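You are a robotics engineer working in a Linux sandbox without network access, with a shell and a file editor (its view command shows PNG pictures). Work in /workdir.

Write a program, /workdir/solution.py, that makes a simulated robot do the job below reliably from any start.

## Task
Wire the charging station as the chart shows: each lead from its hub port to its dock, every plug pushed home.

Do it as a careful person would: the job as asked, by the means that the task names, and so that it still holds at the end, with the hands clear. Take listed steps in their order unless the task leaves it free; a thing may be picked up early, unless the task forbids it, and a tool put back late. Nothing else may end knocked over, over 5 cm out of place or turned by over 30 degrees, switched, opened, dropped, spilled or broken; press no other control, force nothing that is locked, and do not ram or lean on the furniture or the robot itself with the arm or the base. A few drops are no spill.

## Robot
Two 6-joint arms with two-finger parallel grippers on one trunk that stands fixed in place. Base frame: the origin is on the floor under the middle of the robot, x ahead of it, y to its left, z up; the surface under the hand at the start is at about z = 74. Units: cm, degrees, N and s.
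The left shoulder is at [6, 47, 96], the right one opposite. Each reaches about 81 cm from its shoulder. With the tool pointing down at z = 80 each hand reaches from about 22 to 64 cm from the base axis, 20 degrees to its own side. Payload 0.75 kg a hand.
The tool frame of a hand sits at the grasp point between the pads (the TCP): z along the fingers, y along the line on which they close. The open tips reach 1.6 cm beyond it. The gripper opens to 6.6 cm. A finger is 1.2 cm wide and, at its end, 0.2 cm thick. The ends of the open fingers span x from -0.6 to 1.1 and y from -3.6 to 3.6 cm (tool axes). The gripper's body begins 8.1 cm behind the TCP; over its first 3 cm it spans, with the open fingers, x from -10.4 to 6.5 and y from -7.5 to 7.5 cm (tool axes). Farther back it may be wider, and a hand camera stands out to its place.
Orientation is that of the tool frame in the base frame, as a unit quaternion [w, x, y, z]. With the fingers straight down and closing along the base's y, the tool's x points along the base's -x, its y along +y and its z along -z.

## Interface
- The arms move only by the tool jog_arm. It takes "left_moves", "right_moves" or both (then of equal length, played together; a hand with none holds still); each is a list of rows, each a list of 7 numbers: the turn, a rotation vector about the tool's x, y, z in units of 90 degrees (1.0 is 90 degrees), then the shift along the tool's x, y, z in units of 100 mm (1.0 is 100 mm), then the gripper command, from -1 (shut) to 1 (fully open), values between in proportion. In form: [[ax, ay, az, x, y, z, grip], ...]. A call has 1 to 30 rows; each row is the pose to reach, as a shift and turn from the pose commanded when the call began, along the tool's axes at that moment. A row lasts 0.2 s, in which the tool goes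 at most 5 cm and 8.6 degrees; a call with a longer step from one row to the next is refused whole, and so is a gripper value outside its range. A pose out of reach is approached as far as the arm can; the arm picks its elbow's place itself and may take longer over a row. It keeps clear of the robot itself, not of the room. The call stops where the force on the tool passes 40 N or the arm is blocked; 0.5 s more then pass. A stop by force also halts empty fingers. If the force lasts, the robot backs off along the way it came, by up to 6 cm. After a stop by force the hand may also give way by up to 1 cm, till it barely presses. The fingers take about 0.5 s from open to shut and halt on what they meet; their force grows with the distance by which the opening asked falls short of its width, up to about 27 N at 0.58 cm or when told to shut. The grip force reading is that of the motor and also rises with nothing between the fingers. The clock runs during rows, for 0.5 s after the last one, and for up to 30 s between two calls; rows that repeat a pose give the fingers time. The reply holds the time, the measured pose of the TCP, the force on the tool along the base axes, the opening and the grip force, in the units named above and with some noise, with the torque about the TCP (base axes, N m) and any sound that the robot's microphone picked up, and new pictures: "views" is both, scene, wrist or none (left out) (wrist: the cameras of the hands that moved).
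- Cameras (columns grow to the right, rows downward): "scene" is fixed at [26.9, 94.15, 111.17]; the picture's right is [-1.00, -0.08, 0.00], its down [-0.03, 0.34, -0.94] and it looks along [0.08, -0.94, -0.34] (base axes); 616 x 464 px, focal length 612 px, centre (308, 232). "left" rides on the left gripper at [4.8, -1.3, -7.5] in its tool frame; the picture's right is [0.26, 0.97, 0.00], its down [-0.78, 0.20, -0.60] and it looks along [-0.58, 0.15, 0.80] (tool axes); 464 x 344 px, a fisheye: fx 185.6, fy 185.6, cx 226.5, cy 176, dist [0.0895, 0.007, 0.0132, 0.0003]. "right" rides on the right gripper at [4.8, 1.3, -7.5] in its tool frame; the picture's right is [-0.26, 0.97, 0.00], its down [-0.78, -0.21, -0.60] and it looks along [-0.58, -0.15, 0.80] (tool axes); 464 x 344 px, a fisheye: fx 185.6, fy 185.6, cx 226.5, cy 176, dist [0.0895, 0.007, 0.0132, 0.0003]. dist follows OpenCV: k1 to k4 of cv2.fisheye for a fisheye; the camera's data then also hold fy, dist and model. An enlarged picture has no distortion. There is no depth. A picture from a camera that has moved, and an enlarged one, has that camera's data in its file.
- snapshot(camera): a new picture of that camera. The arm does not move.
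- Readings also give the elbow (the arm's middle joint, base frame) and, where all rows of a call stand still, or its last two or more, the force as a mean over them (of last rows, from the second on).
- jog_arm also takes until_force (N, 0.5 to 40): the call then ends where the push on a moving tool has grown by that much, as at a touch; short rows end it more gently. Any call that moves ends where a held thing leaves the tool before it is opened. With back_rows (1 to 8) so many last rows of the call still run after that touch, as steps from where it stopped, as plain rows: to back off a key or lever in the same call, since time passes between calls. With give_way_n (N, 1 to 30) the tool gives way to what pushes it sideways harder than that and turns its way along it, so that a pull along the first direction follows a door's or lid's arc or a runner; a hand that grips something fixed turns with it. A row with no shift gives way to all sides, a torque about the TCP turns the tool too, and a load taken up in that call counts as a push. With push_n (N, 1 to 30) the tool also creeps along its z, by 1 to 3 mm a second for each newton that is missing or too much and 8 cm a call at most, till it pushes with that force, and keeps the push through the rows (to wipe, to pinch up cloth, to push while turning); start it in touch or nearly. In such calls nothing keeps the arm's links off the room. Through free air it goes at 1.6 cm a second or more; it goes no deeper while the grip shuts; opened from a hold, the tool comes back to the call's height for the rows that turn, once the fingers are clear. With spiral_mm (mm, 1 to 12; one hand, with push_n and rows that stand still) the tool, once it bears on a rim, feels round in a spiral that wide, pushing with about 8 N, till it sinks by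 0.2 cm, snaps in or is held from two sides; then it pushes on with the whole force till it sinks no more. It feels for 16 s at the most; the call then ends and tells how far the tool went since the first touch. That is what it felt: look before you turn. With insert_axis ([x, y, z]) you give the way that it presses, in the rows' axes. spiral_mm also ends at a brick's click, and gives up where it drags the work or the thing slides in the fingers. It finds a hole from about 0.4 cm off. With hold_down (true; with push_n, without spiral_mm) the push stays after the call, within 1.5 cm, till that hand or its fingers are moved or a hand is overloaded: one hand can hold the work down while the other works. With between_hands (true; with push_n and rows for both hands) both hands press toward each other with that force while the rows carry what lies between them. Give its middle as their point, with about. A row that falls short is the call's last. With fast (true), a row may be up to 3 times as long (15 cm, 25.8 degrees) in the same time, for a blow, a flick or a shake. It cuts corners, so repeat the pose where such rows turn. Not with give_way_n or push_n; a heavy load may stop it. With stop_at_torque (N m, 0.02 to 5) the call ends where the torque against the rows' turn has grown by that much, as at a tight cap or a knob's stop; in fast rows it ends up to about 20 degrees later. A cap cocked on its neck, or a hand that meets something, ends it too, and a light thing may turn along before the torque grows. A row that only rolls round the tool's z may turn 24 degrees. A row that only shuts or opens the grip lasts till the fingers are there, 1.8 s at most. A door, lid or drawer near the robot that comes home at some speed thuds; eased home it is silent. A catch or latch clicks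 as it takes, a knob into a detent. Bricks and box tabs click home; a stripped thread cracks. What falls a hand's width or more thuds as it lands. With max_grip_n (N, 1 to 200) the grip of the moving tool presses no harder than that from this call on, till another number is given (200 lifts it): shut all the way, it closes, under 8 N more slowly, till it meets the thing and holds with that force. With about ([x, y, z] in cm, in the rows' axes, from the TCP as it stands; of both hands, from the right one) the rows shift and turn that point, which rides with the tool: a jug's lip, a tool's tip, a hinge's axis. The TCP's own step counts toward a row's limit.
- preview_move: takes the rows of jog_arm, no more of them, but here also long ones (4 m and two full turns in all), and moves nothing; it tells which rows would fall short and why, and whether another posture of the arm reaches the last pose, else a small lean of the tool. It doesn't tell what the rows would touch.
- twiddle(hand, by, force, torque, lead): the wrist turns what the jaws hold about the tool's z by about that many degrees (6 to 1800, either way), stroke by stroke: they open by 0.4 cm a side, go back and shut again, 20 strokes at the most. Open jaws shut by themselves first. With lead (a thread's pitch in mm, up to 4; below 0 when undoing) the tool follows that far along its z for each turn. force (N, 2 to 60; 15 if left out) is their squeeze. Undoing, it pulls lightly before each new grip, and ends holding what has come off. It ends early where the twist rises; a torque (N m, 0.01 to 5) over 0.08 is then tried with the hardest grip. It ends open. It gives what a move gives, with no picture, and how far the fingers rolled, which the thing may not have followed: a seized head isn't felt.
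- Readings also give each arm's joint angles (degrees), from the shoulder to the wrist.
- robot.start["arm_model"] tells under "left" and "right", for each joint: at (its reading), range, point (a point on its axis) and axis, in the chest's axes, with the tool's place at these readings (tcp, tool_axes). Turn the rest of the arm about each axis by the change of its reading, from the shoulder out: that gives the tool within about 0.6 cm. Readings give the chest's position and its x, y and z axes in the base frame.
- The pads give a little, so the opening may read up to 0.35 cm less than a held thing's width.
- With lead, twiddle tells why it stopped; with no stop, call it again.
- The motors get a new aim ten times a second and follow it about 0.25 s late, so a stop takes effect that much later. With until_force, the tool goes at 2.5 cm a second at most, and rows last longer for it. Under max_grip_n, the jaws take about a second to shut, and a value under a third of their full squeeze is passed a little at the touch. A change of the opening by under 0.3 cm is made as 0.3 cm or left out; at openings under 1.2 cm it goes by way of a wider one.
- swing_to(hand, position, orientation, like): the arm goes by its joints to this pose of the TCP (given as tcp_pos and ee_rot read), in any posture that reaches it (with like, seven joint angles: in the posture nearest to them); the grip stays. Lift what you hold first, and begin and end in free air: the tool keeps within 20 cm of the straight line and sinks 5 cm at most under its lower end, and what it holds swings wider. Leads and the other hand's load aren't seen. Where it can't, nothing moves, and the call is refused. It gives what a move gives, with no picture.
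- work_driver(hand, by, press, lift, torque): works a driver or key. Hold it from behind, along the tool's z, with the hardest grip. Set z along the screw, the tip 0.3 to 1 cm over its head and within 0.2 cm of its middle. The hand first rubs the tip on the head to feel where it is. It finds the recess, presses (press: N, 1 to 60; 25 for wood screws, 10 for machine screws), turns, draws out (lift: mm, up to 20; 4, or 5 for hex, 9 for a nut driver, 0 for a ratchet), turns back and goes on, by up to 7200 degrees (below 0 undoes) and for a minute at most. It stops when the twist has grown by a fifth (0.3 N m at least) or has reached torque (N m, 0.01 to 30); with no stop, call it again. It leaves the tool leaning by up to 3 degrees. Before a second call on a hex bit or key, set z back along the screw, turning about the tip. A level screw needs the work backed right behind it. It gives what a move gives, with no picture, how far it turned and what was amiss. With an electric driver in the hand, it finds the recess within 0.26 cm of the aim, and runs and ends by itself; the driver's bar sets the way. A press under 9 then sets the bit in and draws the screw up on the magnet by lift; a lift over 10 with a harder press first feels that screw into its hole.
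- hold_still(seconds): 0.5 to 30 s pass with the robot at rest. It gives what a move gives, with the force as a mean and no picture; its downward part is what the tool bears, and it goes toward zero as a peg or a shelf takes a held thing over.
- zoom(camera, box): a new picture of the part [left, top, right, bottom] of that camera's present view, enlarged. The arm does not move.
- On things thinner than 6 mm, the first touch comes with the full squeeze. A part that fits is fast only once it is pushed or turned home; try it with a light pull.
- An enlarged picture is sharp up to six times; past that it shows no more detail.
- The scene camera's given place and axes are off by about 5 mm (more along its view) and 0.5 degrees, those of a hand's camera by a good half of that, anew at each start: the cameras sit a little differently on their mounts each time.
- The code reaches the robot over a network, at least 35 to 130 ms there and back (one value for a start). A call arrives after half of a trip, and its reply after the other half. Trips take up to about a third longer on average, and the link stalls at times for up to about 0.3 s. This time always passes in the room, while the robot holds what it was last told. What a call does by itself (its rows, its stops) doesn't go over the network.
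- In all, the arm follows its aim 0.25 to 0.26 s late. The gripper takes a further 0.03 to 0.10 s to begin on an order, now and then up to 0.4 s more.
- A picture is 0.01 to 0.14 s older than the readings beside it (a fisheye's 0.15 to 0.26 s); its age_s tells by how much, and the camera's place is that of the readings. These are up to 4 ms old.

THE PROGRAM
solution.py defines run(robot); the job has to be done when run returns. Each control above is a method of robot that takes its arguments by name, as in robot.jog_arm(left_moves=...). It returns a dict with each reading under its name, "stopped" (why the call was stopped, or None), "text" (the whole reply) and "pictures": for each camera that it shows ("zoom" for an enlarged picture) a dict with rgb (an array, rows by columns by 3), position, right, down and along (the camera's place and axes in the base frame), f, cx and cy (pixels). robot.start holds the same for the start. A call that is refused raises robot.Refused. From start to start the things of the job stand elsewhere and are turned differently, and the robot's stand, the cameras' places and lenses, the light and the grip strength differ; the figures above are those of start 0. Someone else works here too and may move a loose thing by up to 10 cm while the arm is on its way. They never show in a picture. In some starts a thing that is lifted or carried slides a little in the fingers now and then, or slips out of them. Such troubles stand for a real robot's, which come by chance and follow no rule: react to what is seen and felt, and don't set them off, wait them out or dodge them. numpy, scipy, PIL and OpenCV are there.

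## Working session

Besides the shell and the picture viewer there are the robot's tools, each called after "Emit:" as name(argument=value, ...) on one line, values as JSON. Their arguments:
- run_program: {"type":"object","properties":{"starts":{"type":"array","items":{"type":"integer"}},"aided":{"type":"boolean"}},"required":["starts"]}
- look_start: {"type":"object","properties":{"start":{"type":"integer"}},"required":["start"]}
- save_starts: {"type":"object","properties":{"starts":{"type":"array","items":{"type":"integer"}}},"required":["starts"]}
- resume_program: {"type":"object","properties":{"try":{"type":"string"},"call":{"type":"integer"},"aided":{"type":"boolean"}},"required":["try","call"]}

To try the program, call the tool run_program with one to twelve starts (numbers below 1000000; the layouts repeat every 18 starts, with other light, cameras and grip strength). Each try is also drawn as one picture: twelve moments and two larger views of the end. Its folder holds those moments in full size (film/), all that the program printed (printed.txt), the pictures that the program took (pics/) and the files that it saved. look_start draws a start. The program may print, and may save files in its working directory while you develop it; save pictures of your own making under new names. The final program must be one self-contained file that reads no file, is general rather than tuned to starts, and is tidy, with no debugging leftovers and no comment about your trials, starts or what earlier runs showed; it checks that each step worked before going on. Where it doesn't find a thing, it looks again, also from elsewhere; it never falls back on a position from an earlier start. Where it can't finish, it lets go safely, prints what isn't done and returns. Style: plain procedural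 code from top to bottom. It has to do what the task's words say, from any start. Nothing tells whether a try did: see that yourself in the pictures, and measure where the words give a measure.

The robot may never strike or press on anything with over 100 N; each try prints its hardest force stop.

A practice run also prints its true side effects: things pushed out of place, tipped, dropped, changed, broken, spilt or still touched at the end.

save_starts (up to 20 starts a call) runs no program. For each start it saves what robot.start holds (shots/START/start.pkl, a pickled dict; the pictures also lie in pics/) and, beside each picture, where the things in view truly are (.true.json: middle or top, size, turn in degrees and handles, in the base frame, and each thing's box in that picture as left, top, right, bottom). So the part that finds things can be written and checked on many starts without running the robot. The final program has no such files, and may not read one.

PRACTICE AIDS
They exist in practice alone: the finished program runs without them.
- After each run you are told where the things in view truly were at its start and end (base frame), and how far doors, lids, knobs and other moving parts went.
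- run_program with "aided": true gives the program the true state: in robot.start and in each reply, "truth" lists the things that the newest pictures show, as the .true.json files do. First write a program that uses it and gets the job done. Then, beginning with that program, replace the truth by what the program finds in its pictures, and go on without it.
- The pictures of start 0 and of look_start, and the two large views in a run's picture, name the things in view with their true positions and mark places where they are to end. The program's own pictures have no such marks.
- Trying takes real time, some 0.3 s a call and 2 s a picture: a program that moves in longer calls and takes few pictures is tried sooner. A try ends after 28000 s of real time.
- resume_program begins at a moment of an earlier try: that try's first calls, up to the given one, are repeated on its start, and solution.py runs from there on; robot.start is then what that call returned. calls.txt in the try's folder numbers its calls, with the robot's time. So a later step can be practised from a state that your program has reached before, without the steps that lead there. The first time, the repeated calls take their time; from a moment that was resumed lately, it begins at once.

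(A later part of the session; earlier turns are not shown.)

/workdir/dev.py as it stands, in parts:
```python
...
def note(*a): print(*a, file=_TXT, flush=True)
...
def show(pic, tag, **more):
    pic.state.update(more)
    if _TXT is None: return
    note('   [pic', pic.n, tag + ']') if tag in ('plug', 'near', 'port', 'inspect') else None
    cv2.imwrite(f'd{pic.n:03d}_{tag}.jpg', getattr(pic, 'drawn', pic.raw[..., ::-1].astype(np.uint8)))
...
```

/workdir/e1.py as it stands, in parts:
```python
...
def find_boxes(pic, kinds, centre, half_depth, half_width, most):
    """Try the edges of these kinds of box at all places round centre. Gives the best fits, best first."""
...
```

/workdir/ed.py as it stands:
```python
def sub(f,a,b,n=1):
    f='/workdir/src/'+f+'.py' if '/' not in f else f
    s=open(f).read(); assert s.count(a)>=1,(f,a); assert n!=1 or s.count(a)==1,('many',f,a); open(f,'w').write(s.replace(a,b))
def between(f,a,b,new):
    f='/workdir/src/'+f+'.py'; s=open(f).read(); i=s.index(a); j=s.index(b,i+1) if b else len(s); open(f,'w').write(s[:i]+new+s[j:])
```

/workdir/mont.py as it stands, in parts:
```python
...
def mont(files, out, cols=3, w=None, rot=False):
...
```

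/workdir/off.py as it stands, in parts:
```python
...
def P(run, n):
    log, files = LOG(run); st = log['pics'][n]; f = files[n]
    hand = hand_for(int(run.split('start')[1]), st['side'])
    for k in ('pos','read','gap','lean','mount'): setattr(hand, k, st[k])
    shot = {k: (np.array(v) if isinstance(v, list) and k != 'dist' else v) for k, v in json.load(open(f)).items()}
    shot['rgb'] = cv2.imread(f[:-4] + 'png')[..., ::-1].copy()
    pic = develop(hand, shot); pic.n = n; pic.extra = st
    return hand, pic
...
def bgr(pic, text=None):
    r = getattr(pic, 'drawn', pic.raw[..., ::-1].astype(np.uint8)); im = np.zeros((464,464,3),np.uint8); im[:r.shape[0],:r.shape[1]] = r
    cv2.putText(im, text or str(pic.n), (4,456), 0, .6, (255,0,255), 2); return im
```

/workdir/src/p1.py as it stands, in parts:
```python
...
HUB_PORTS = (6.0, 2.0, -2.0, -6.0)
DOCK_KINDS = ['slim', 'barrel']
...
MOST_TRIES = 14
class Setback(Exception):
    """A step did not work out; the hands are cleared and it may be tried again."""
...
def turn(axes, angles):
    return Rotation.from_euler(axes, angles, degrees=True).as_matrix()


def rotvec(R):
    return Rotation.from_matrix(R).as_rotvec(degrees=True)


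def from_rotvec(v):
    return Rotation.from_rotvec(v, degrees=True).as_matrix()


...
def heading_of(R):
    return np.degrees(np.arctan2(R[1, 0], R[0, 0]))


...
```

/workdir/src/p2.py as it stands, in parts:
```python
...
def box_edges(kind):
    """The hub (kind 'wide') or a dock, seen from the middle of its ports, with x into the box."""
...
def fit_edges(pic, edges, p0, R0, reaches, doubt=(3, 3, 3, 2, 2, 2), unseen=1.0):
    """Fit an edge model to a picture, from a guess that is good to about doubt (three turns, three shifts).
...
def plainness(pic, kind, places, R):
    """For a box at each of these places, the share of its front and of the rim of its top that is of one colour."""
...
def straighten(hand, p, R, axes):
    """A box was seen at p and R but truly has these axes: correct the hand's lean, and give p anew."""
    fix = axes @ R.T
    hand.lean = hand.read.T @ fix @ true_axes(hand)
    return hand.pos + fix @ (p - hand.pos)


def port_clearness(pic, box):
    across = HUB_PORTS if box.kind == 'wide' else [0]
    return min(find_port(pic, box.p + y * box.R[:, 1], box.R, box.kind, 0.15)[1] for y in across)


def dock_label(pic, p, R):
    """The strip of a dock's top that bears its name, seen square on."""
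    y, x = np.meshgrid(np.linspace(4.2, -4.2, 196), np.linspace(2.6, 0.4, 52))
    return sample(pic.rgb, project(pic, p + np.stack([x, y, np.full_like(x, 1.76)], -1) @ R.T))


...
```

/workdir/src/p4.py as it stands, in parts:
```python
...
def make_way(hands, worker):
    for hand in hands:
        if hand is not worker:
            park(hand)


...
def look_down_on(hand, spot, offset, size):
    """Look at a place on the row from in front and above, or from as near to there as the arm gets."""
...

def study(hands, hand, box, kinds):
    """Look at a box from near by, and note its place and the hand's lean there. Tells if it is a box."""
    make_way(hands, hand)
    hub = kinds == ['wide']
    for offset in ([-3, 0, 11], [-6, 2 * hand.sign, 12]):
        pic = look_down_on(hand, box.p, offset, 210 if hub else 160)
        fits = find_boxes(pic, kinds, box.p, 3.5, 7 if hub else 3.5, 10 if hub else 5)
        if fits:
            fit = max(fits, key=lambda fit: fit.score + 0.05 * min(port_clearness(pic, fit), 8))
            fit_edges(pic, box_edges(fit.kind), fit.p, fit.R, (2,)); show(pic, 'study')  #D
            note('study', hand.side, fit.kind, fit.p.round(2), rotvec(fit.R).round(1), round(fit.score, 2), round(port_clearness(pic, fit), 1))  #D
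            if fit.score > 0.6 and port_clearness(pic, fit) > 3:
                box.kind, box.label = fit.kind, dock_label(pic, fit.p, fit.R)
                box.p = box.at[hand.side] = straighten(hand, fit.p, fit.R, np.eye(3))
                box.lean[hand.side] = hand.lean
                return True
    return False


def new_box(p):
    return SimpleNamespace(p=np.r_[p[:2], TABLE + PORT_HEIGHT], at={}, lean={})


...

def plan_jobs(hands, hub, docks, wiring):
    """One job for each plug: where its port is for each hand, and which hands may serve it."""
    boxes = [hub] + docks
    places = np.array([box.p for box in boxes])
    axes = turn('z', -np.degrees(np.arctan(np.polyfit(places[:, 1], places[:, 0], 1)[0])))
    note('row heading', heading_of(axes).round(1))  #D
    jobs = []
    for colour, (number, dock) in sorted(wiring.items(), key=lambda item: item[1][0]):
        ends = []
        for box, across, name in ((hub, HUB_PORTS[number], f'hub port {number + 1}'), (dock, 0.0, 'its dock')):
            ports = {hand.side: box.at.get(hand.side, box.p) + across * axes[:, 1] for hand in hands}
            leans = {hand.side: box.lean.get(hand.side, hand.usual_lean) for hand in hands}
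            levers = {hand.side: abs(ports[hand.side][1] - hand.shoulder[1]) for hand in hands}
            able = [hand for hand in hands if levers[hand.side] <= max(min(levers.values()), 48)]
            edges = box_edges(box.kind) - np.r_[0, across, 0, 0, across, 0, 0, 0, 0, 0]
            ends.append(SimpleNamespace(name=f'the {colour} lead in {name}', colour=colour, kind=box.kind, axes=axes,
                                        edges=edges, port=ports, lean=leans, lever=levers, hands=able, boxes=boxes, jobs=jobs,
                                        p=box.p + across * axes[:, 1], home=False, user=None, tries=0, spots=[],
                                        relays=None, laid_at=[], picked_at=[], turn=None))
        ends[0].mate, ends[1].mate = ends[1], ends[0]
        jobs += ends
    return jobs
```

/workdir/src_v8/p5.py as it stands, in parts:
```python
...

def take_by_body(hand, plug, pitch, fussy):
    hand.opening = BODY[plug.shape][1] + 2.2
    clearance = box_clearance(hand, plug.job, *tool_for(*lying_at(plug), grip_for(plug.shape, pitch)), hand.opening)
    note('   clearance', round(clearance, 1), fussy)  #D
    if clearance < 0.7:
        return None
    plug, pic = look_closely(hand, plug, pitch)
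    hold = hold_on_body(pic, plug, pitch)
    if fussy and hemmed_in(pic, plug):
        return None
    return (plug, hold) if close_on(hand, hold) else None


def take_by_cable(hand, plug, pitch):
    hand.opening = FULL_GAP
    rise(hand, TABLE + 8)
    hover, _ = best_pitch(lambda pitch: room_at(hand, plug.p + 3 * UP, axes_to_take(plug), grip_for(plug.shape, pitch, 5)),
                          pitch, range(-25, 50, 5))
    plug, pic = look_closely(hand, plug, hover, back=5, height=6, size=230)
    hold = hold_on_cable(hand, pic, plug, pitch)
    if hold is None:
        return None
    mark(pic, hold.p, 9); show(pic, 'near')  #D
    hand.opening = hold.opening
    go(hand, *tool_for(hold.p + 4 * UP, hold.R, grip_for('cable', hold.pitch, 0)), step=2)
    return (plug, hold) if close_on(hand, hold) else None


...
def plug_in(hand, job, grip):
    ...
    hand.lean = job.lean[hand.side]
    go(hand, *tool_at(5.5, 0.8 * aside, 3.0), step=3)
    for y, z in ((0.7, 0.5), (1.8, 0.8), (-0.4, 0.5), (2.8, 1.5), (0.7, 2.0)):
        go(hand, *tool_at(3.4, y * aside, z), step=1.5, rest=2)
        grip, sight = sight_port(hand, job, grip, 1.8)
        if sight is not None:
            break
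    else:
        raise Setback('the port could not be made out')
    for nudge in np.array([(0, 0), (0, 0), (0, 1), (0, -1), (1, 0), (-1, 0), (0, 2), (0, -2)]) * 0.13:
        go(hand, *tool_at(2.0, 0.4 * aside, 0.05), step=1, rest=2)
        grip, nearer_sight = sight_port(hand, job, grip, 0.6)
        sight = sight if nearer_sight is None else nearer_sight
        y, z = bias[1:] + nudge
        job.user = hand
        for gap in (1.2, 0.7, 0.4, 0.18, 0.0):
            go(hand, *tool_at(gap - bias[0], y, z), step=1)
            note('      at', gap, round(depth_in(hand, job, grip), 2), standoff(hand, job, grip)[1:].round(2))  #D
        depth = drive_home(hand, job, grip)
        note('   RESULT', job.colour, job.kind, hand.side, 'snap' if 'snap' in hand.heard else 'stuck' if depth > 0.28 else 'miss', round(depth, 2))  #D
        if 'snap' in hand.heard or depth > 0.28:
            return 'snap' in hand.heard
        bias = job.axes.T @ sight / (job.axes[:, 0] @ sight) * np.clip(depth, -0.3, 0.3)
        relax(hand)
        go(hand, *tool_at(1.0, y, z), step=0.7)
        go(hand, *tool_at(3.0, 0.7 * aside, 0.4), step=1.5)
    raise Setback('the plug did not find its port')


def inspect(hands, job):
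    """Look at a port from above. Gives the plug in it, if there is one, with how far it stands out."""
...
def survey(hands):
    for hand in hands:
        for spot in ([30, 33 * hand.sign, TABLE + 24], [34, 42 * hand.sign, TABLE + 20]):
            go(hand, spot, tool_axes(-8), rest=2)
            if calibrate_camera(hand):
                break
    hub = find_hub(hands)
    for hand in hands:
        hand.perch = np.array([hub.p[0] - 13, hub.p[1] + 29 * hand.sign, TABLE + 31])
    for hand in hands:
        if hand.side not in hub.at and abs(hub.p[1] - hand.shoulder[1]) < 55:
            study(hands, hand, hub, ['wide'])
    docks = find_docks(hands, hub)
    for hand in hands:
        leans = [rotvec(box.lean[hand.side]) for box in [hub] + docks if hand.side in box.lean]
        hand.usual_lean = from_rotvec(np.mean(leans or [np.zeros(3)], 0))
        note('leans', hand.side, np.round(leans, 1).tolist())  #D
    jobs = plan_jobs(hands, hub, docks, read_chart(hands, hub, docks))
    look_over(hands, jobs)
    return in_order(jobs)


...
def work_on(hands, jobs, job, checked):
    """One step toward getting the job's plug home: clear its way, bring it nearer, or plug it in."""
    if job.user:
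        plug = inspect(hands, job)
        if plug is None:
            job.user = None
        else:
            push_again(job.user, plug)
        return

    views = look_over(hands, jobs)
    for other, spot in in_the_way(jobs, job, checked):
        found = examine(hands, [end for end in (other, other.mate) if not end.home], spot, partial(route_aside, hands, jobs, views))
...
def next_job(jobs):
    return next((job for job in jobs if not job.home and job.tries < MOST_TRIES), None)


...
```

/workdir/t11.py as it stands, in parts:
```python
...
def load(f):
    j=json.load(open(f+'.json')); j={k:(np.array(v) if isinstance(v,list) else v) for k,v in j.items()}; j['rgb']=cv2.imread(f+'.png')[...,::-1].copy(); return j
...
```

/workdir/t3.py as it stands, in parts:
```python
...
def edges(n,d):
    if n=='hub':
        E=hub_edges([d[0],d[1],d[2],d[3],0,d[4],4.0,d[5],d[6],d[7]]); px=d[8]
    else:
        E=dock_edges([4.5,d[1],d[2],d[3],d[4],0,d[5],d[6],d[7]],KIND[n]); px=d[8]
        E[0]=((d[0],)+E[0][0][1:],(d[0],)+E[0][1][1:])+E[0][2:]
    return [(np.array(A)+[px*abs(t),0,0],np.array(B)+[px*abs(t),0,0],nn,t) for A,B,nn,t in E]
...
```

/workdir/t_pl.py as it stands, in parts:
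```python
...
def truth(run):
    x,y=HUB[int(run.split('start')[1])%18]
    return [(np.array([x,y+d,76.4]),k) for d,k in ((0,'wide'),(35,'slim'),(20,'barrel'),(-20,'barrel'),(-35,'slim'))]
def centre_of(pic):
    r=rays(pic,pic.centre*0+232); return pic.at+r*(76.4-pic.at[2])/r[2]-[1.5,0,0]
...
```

```bash
cd /workdir && cat > t_pl5.py <<'E'
import pickle,numpy as np,collections
np.set_printoptions(suppress=True,linewidth=200,precision=2)
res=pickle.load(open('fits3.pkl','rb'))
by=collections.defaultdict(list)
for r in res: by[r['tag'],r['run'],r['n']].append(r)
def ok(r): return np.abs(r['err'][:2]).max()<1.3 and abs(r['err'][2])<1.2 and r['kind']==r['tkind']
def pr(w,r): print('  ',w,r['run'],r['n'],r['kind'],r['tkind'],round(r['score'],2),round(r['clear'],1),r['err'],r['lean'],r['off'][:2])
print(np.percentile([r['dt'] for r in res],[50,100]))
S=[]
for (tag,run,n),rs in by.items():
    if tag=='study':
        r=max(rs,key=lambda r:r['score']+0.05*min(r['clear'],8)); acc=r['score']>0.6 and r['clear']>3
        if acc and ok(r): S.append((r['score'],r['clear']))
        else: pr('study ACCEPTED WRONG' if acc else 'study rejected',r)
print(len(S),np.percentile(S,[0,1,2,5,10,25,50],axis=0).T)
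for (tag,run,n),rs in by.items():
    if tag=='walk':
        for r in rs:
            if r['score']>0.5 and np.abs(r['err']).max()>2.5: pr('walk wrong',r); break
        if np.abs(rs[0]['off'][1])<8 and not any(r['score']>0.5 and np.abs(r['err']).max()<2.5 for r in rs): pr('walk missed',rs[0])
    if tag=='hub' and not ok(rs[0]): pr('hub',rs[0])
E
python3 t_pl5.py
```

```text
[1.95 3.45]
   study rejected 034_start19 6 barrel barrel 0.46 8.5 [-1.41  0.71  1.53] [-5.37  2.26  0.85] [ 0.78 -3.88]
   study rejected 034_start19 7 slim barrel 0.31 1.3 [ 1.4  -1.86  0.48] [0.66 2.95 1.02] [ 0.46 -4.45]
   study ACCEPTED WRONG 034_start22 3 wide wide 0.98 13.7 [ 0.77  1.31 -0.47] [ 3.42 -0.98 -1.53] [-0.36  2.23]
   study rejected 034_start24 6 slim barrel 0.26 1.2 [ 1.9  -2.43 -1.58] [ 2.18  3.95 -0.95] [ 1.73 -4.75]
   study rejected 034_start24 7 slim barrel 0.34 0.5 [-0.59 -0.79  2.43] [-5.7  -3.94 -0.91] [ 1.37 -5.29]
   study rejected 034_start24 15 slim slim 0.48 8.9 [0.13 0.65 0.22] [ 0.29 -0.3   1.12] [-1.37  1.01]
   study ACCEPTED WRONG 034_start29 4 wide wide 0.99 19.8 [ 0.78 -1.48 -0.67] [-2.03 -3.06  0.79] [ 0.64 -1.09]
   study rejected 034_start32 9 slim slim 0.39 2.2 [ 1.33 -6.38  1.03] [ 1.46 -4.68  2.78] [-0.93 -5.95]
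   study rejected 034_start32 13 barrel barrel 0.34 2.7 [-1.91  0.37  2.29] [ 5.11  2.89 -1.83] [1.62 4.81]
   study rejected 034_start32 14 slim barrel 0.29 0.1 [-0.19  1.66 -0.18] [ 0.08 -1.05 -1.31] [1.25 5.31]
   study rejected 034_start32 15 barrel barrel 0.59 3.3 [-0.13  0.52 -0.26] [-0.83 -0.92 -1.08] [1.39 4.76]
   study rejected 034_start32 16 slim barrel 0.32 0.1 [-0.17  1.58 -0.17] [ 0.19 -1.12 -1.35] [1.07 5.26]
   study rejected 035_start21 3 wide wide 0.42 5.2 [ 0.36 -1.69  0.46] [-1.1   0.1  -8.39] [3.25 2.15]
   study ACCEPTED WRONG 035_start21 4 wide wide 0.89 14.9 [-0.92 -1.8   0.64] [-1.91  4.36 -8.56] [2.32 0.76]
   study ACCEPTED WRONG 035_start21 7 barrel barrel 0.94 9.8 [-0.34 -1.87  0.4 ] [-0.64  4.19 -9.21] [-1.35 -2.14]
   study ACCEPTED WRONG 035_start21 9 slim slim 0.71 10.1 [-0.04 -1.42  0.34] [ 1.38  3.13 -9.65] [ 2.86 -0.84]
   study ACCEPTED WRONG 035_start21 10 slim slim 0.95 11.0 [-0.17 -1.4   0.37] [ 1.71  3.07 -9.67] [ 2.72 -1.35]
   study ACCEPTED WRONG 035_start21 11 slim slim 0.83 11.1 [-0.14 -1.4   0.29] [ 1.45  3.01 -9.53] [ 2.5  -0.88]
   study ACCEPTED WRONG 035_start21 12 slim slim 0.96 11.3 [-0.17 -1.42  0.3 ] [ 1.65  3.21 -9.68] [ 2.34 -1.39]
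   study rejected 035_start25 14 slim slim 0.33 2.3 [-2.62 38.51 -0.6 ] [ 3.05  9.37 -2.96] [-1.19 37.74]
   study rejected 035_start25 15 slim slim 0.31 2.3 [-4.08 40.82 -0.14] [-0.07  6.02  0.91] [-1.35 37.09]
   study ACCEPTED WRONG 035_start30 4 wide wide 0.94 13.5 [-0.86  1.52  0.44] [2.33 4.23 1.33] [-0.33  0.86]
   study ACCEPTED WRONG 035_start30 11 barrel barrel 0.97 4.6 [-0.39  1.84  0.31] [1.05 3.91 2.01] [-1.25  2.45]
   study rejected 035_start37 6 slim barrel 0.71 2.1 [ 0.2   0.21 -0.3 ] [ 0.87 -1.35  1.15] [ 1.17 -4.08]
   study rejected 035_start37 7 barrel barrel 0.31 0.5 [ 1.13 -0.91  0.66] [ 0.37 -6.16  1.06] [ 0.84 -4.56]
   study ACCEPTED WRONG 035_start40 3 wide wide 0.98 9.2 [ 0.79  1.36 -0.55] [ 3.37 -1.33 -1.53] [-0.38  2.32]
   study rejected 035_start40 13 slim slim 0.34 1.2 [ 1.05  2.07 -0.17] [ 3.77 -2.97 -5.53] [-0.38  6.61]
   study rejected 035_start40 14 slim slim 0.39 0.7 [1.   3.77 2.03] [ 1.61 -8.72 -6.47] [-0.62  7.11]
   study rejected 035_start49 7 barrel slim 0.3 1.6 [ 0.13 -2.7   0.57] [ 1.85  6.21 -0.84] [ 0.03 -6.07]
   study rejected 035_start49 8 slim slim 0.44 0.4 [ 1.49 -3.01  0.85] [-0.7  -6.81 -1.79] [ 0.1  -6.65]
   study ACCEPTED WRONG 036_start101 4 wide wide 1.0 17.6 [ 0.76 -1.55 -0.65] [-1.94 -2.91  1.29] [-0.28 -0.54]
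   study rejected 036_start102 4 wide wide 0.42 9.9 [-0.31  1.58  0.72] [2.43 0.5  1.62] [-0.53  1.22]
   study ACCEPTED WRONG 036_start102 11 barrel barrel 0.82 3.5 [-0.45  1.9   0.3 ] [0.9  4.2  2.12] [-1.28  2.54]
   study rejected 036_start102 13 slim slim 0.46 8.1 [0.04 1.19 0.38] [-0.35  2.67  2.33] [-1.54  1.23]
   study rejected 036_start102 14 slim slim 0.57 8.7 [-0.23  1.25  0.62] [-0.48  3.18  2.36] [-1.71  1.83]
   study rejected 036_start102 15 slim slim 0.6 8.9 [-0.1   1.07  0.41] [0.17 3.07 2.44] [-1.6   1.19]
   study rejected 036_start104 11 barrel barrel 0.28 4.8 [ 1.38  2.69 -0.25] [ 1.97  2.49 -3.98] [1.88 4.83]
   study rejected 036_start104 12 barrel barrel 0.18 7.5 [ 1.12  2.92 -1.5 ] [ 2.79  6.06 -1.18] [1.52 5.34]
   study rejected 036_start109 6 barrel barrel 0.58 9.1 [ 0.28  0.11 -0.14] [ 1.8  -2.59  0.99] [ 1.53 -4.07]
   study rejected 036_start109 7 slim barrel 0.35 0.6 [0.07 0.24 1.44] [-6.52 -4.4  -0.07] [ 1.14 -4.56]
   study ACCEPTED WRONG 036_start111 3 wide wide 0.99 13.0 [-0.93 -1.66  0.66] [-2.07  4.45 -7.84] [ 0.47 -3.86]
   study ACCEPTED WRONG 036_start111 6 barrel barrel 0.95 10.9 [-0.37 -1.85  0.37] [-0.89  3.91 -8.88] [-1.46 -2.26]
   study ACCEPTED WRONG 036_start111 8 slim slim 0.97 10.6 [-0.13 -1.31  0.1 ] [ 1.67  3.24 -9.23] [-1.77 -1.06]
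   study ACCEPTED WRONG 036_start112 3 wide wide 0.98 11.1 [ 0.77  1.34 -0.41] [ 3.46 -1.   -1.38] [-0.25  2.5 ]
203 [[ 0.62  0.69  0.72  0.77  0.81  0.87  0.95]
 [ 3.27  3.56  3.6   4.02  4.49  9.09 10.86]]
   walk wrong 034_start18 7 slim slim 0.53 0.5 [-0.31  4.29  0.03] [-6.35  0.08  3.89] [-1.42 -0.8 ]
   walk wrong 034_start22 7 slim slim 0.53 0.6 [1.74 3.68 1.07] [ -2.48 -10.26  -3.05] [-3.01 -0.4 ]
   walk wrong 034_start22 9 barrel slim 0.56 0.7 [-2.87 18.58  1.08] [ 1.12 -7.26  0.22] [-2.88 14.04]
   walk wrong 035_start20 5 slim barrel 0.6 1.0 [1.4  2.81 1.33] [-12.8   -4.9   -5.79] [-3.11 -1.51]
   hub 035_start21 2 wide wide 0.64 0.0 [-0.09 -1.59  1.06] [ 0.67  2.33 -8.14] [-2.16 -8.77]
   walk wrong 035_start23 8 slim slim 0.65 0.5 [-2.5  18.96 -2.62] [ 6.    1.86 -5.38] [-2.69 13.79]
   hub 035_start25 2 wide barrel 0.53 1.1 [10.99 -8.75  0.91] [-2.25 -0.65 -3.8 ] [ 3.39 -8.85]
   walk wrong 035_start25 8 slim barrel 0.55 0.7 [ 2.61  0.73 -1.93] [-3.12  3.46 -3.17] [-1.05 -0.33]
   walk wrong 035_start37 12 barrel barrel 0.51 0.2 [-2.8   1.37  0.23] [-0.34  0.59 -5.38] [-2.11  0.8 ]
   walk wrong 035_start53 6 slim barrel 0.57 0.9 [1.48 2.95 1.42] [-9.2  -8.09  4.74] [-2.64 -1.22]
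   walk wrong 035_start53 14 barrel slim 0.53 0.6 [-4.78 21.48  1.41] [-9.78  5.31  5.74] [-2.47 13.78]
   walk wrong 036_start102 10 slim barrel 0.52 0.5 [ 1.59  3.94 -0.69] [-4.15  2.31  0.91] [-1.96  1.79]
   walk wrong 036_start106 10 barrel slim 0.51 1.9 [0.6  6.   0.29] [ 1.59 -1.12 -1.55] [-2.19  0.07]
   walk wrong 036_start108 9 barrel slim 0.58 0.8 [ 0.37 21.13 -0.18] [-3.9   2.63  4.77] [-1.63 13.77]
   hub 036_start111 2 wide wide 0.64 7.8 [-0.79 -1.77  1.45] [ 1.34  2.96 -7.5 ] [-2.27 -9.18]
```

```bash
cd /workdir && cat > t_pl6.py <<'E'
from t_pl import *
import sys
ims=[]
for run,n in [('034_start24',15),('036_start102',4),('036_start102',13),('036_start102',15),('035_start21',3),('035_start25',2),('035_start21',2),('035_start20',5)]:
    hand,pic=P(run,n); c=centre_of(pic); near=min(truth(run),key=lambda t:np.linalg.norm(t[0]-c))
    tag=glob.glob(f'runs/{run}/d{n:03d}*')[0].split('_')[-1][:-4]
    if near[1]=='wide' and tag=='study': kinds,args=['wide'],(3.5,7,10)
    elif tag=='hub': kinds,args=['wide'],(10,13,8)
    elif tag=='walk': kinds,args=DOCK_KINDS,(5,9,7)
    else: kinds,args=DOCK_KINDS,(3.5,3.5,5)
    fits=find_boxes(pic,kinds,c,*args)
    f=max(fits,key=lambda f:f.score+0.05*min(port_clearness(pic,f),8))
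    print(run,n,tag,[(g.kind,round(g.score,2),round(plainness(pic,g.kind,g.p[None],g.R)[0],2),round(port_clearness(pic,g),1)) for g in fits[:4]])
    fit_edges(pic,box_edges(f.kind),f.p,f.R,(2,)); ims.append(bgr(pic,f'{run} {n} {f.score:.2f}'))
mont(ims,'v/a.png',4,440)
E
python3 t_pl6.py
```

```text
034_start24 15 study [('barrel', 0.49, 0.91, 2.2), ('barrel', 0.49, 0.91, 2.2), ('barrel', 0.49, 0.91, 2.2), ('slim', 0.48, 0.91, 8.9)]
036_start102 4 study [('wide', 0.51, 0.83, 0.0), ('wide', 0.51, 0.79, 0.0), ('wide', 0.47, 0.8, 0.4), ('wide', 0.46, 0.76, 0.0)]
036_start102 13 study [('barrel', 0.5, 0.91, 2.0), ('barrel', 0.49, 0.91, 2.0), ('barrel', 0.49, 0.91, 2.1), ('slim', 0.46, 0.89, 8.1)]
036_start102 15 study [('slim', 0.6, 0.91, 8.9), ('slim', 0.6, 0.91, 8.9), ('slim', 0.6, 0.91, 8.9), ('barrel', 0.52, 0.91, 2.1)]
035_start21 3 study [('wide', 0.43, 0.68, 0.8), ('wide', 0.42, 0.64, 5.2), ('wide', 0.38, 0.66, 0.7), ('wide', 0.33, 0.53, 0.6)]
035_start25 2 hub [('wide', 0.53, 0.93, 1.1), ('wide', 0.45, 0.91, 0.0), ('wide', 0.41, 0.92, 0.0), ('wide', 0.37, 0.98, 0.1)]
035_start21 2 hub [('wide', 0.64, 1.0, 0.0), ('wide', 0.64, 0.99, 0.0), ('wide', 0.35, 0.58, 0.0), ('wide', 0.32, 0.51, 0.5)]
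035_start20 5 walk [('barrel', 0.99, 0.99, 7.1), ('barrel', 0.99, 0.99, 7.1), ('barrel', 0.99, 0.99, 7.0), ('barrel', 0.99, 0.99, 7.0)]
```

View /workdir/v/a.png

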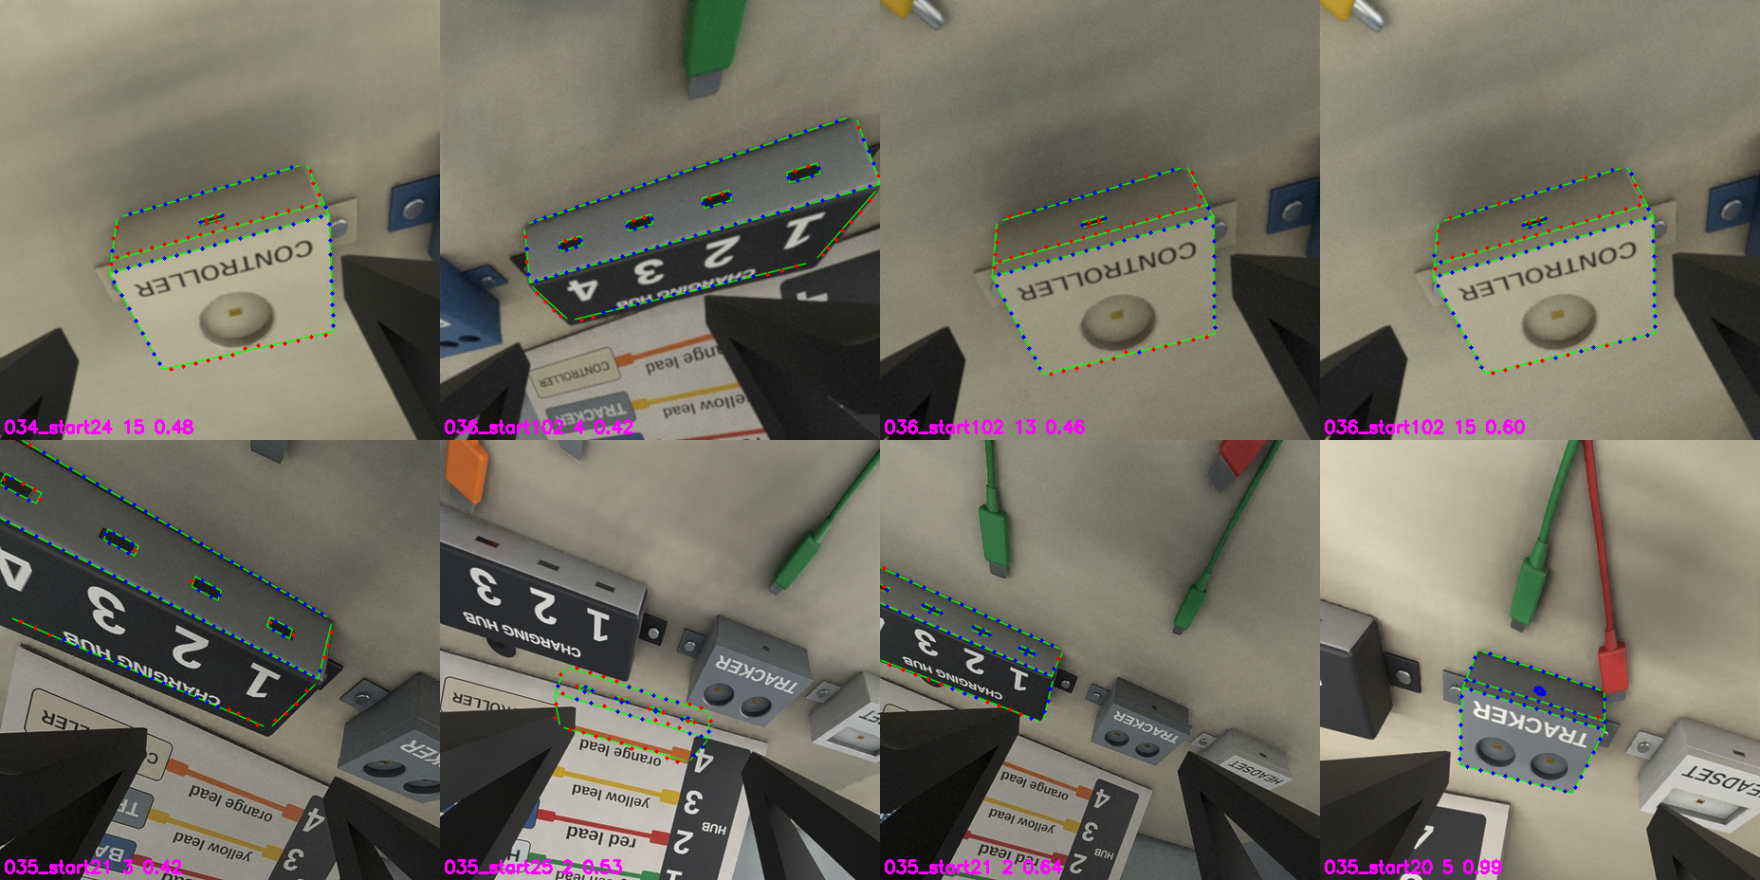

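```bash
cd /workdir && cat > e2.py <<'E'
from ed import *
between('p4','def study(','def new_box','''def study(hands, hand, box, kinds):
    """Look at a box from near by, and from other sides if it is not plain to see. Notes its place and
    the hand's lean there, and tells if it is a box."""
    make_way(hands, hand)
    size, half_width, seeds = (210, 7, 10) if kinds == ['wide'] else (160, 3.5, 5)
    best = least = 0.42
    for offset in ([-3, 0, 11], [-6, 2 * hand.sign, 12], [-8, -2 * hand.sign, 10]):
        pic = look_down_on(hand, box.p, offset, size)
        fit = max(find_boxes(pic, kinds, box.p, 3.5, half_width, seeds), default=None,
                  key=lambda fit: fit.score + 0.05 * min(port_clearness(pic, fit), 8))
        if fit: fit_edges(pic, box_edges(fit.kind), fit.p, fit.R, (2,)); show(pic, 'study')  #D
        if fit: note('study', hand.side, fit.kind, fit.p.round(2), rotvec(fit.R).round(1), round(fit.score, 2), round(port_clearness(pic, fit), 1))  #D
        if fit and fit.score > best and port_clearness(pic, fit) > 3:
            best, box.kind, box.label = fit.score, fit.kind, dock_label(pic, fit.p, fit.R)
            box.p = box.at[hand.side] = straighten(hand, fit.p, fit.R, np.eye(3))
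            box.lean[hand.side] = hand.lean
        if best > 0.72:
            break
    return best > least


''')
between('p4','def plan_jobs(',None,'''def locate_port(job, hands):
    """Note where the job's port is for each of these hands, and how the hand leans there."""
    for hand in hands:
        job.port[hand.side] = job.box.at.get(hand.side, job.box.p) + job.across * job.axes[:, 1]
        job.lean[hand.side] = job.box.lean.get(hand.side, hand.usual_lean)


def new_job(hands, name, colour, box, across, axes):
    """The job of bringing a plug into the port that lies that far left of a box's middle."""
    job = SimpleNamespace(name=f'the {colour} lead in {name}', colour=colour, kind=box.kind, box=box, across=across,
                          axes=axes, p=box.p + across * axes[:, 1], edges=box_edges(box.kind), port={}, lean={},
                          home=False, user=None, baffled=None, tries=0, turn=None,
                          spots=[], relays=None, laid_at=[], picked_at=[])
    job.edges[:, [1, 4]] -= across
    locate_port(job, hands)
    job.lever = {hand.side: abs(job.port[hand.side][1] - hand.shoulder[1]) for hand in hands}
    job.hands = [hand for hand in hands if job.lever[hand.side] <= max(min(job.lever.values()), 48)]
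    return job


def plan_jobs(hands, hub, docks, wiring):
    """One job for each plug of each lead."""
    boxes = [hub] + docks
    places = np.array([box.p for box in boxes])
    axes = turn('z', -np.degrees(np.arctan(np.polyfit(places[:, 1], places[:, 0], 1)[0])))
    note('row heading', heading_of(axes).round(1))  #D
    jobs = []
    for colour, (number, dock) in sorted(wiring.items(), key=lambda item: item[1][0]):
        at_hub = new_job(hands, f'hub port {number + 1}', colour, hub, HUB_PORTS[number], axes)
        at_dock = new_job(hands, 'its dock', colour, dock, 0.0, axes)
        at_hub.mate, at_dock.mate = at_dock, at_hub
        jobs += [at_hub, at_dock]
    for job in jobs:
        job.boxes, job.jobs = boxes, jobs
    return jobs


''')
sub('p5',"""    else:
        raise Setback('the port could not be made out')""","""    else:
        job.baffled = hand
        raise Setback('the port could not be made out')""")
sub('p5',"""    raise Setback('the plug did not find its port')""","""    job.baffled = hand
    raise Setback('the plug did not find its port')""")
sub('p5',"""    if job.user:
        plug = inspect(hands, job)
""","""    if job.baffled:
        hand, job.baffled = job.baffled, None
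        study(hands, hand, job.box, [job.kind])
        locate_port(job, [hand])
    if job.user:
        plug = inspect(hands, job)
""")
sub('p5',"if not job.home and job.tries < MOST_TRIES), None)","if not job.home and job.tries < MOST_TRIES + 2 * bool(job.user)), None)")
sub('p5',"from_rotvec(np.mean(leans or [np.zeros(3)], 0))","from_rotvec(np.median(leans or [np.zeros(3)], 0))")
sub('p5',"def take_by_body(hand, plug, pitch, fussy):\n","def take_by_body(hand, plug, pitch, fussy):\n    \"\"\"Grip a plug's body, unless it lies too near a box or, when fussy, among other leads.\"\"\"\n")
sub('p5',"def take_by_cable(hand, plug, pitch):\n","def take_by_cable(hand, plug, pitch):\n    \"\"\"Grip the cable behind a plug, by which it can be carried to a freer place.\"\"\"\n")
E
python3 e2.py && python3 build.py && python3 -c "import dev" && tail -c 300 src/p4.py | cat -A | tail -5 && head -c 200 src/p5.py
```

```text
    for job in jobs:$
        job.boxes, job.jobs = boxes, jobs$
    return jobs$
$
$
# ---------------------------------------------------------------- where a plug can be taken

def axes_to_take(plug):
    """A plug's axes without their roll, and without their tilt unless it clearly 
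```

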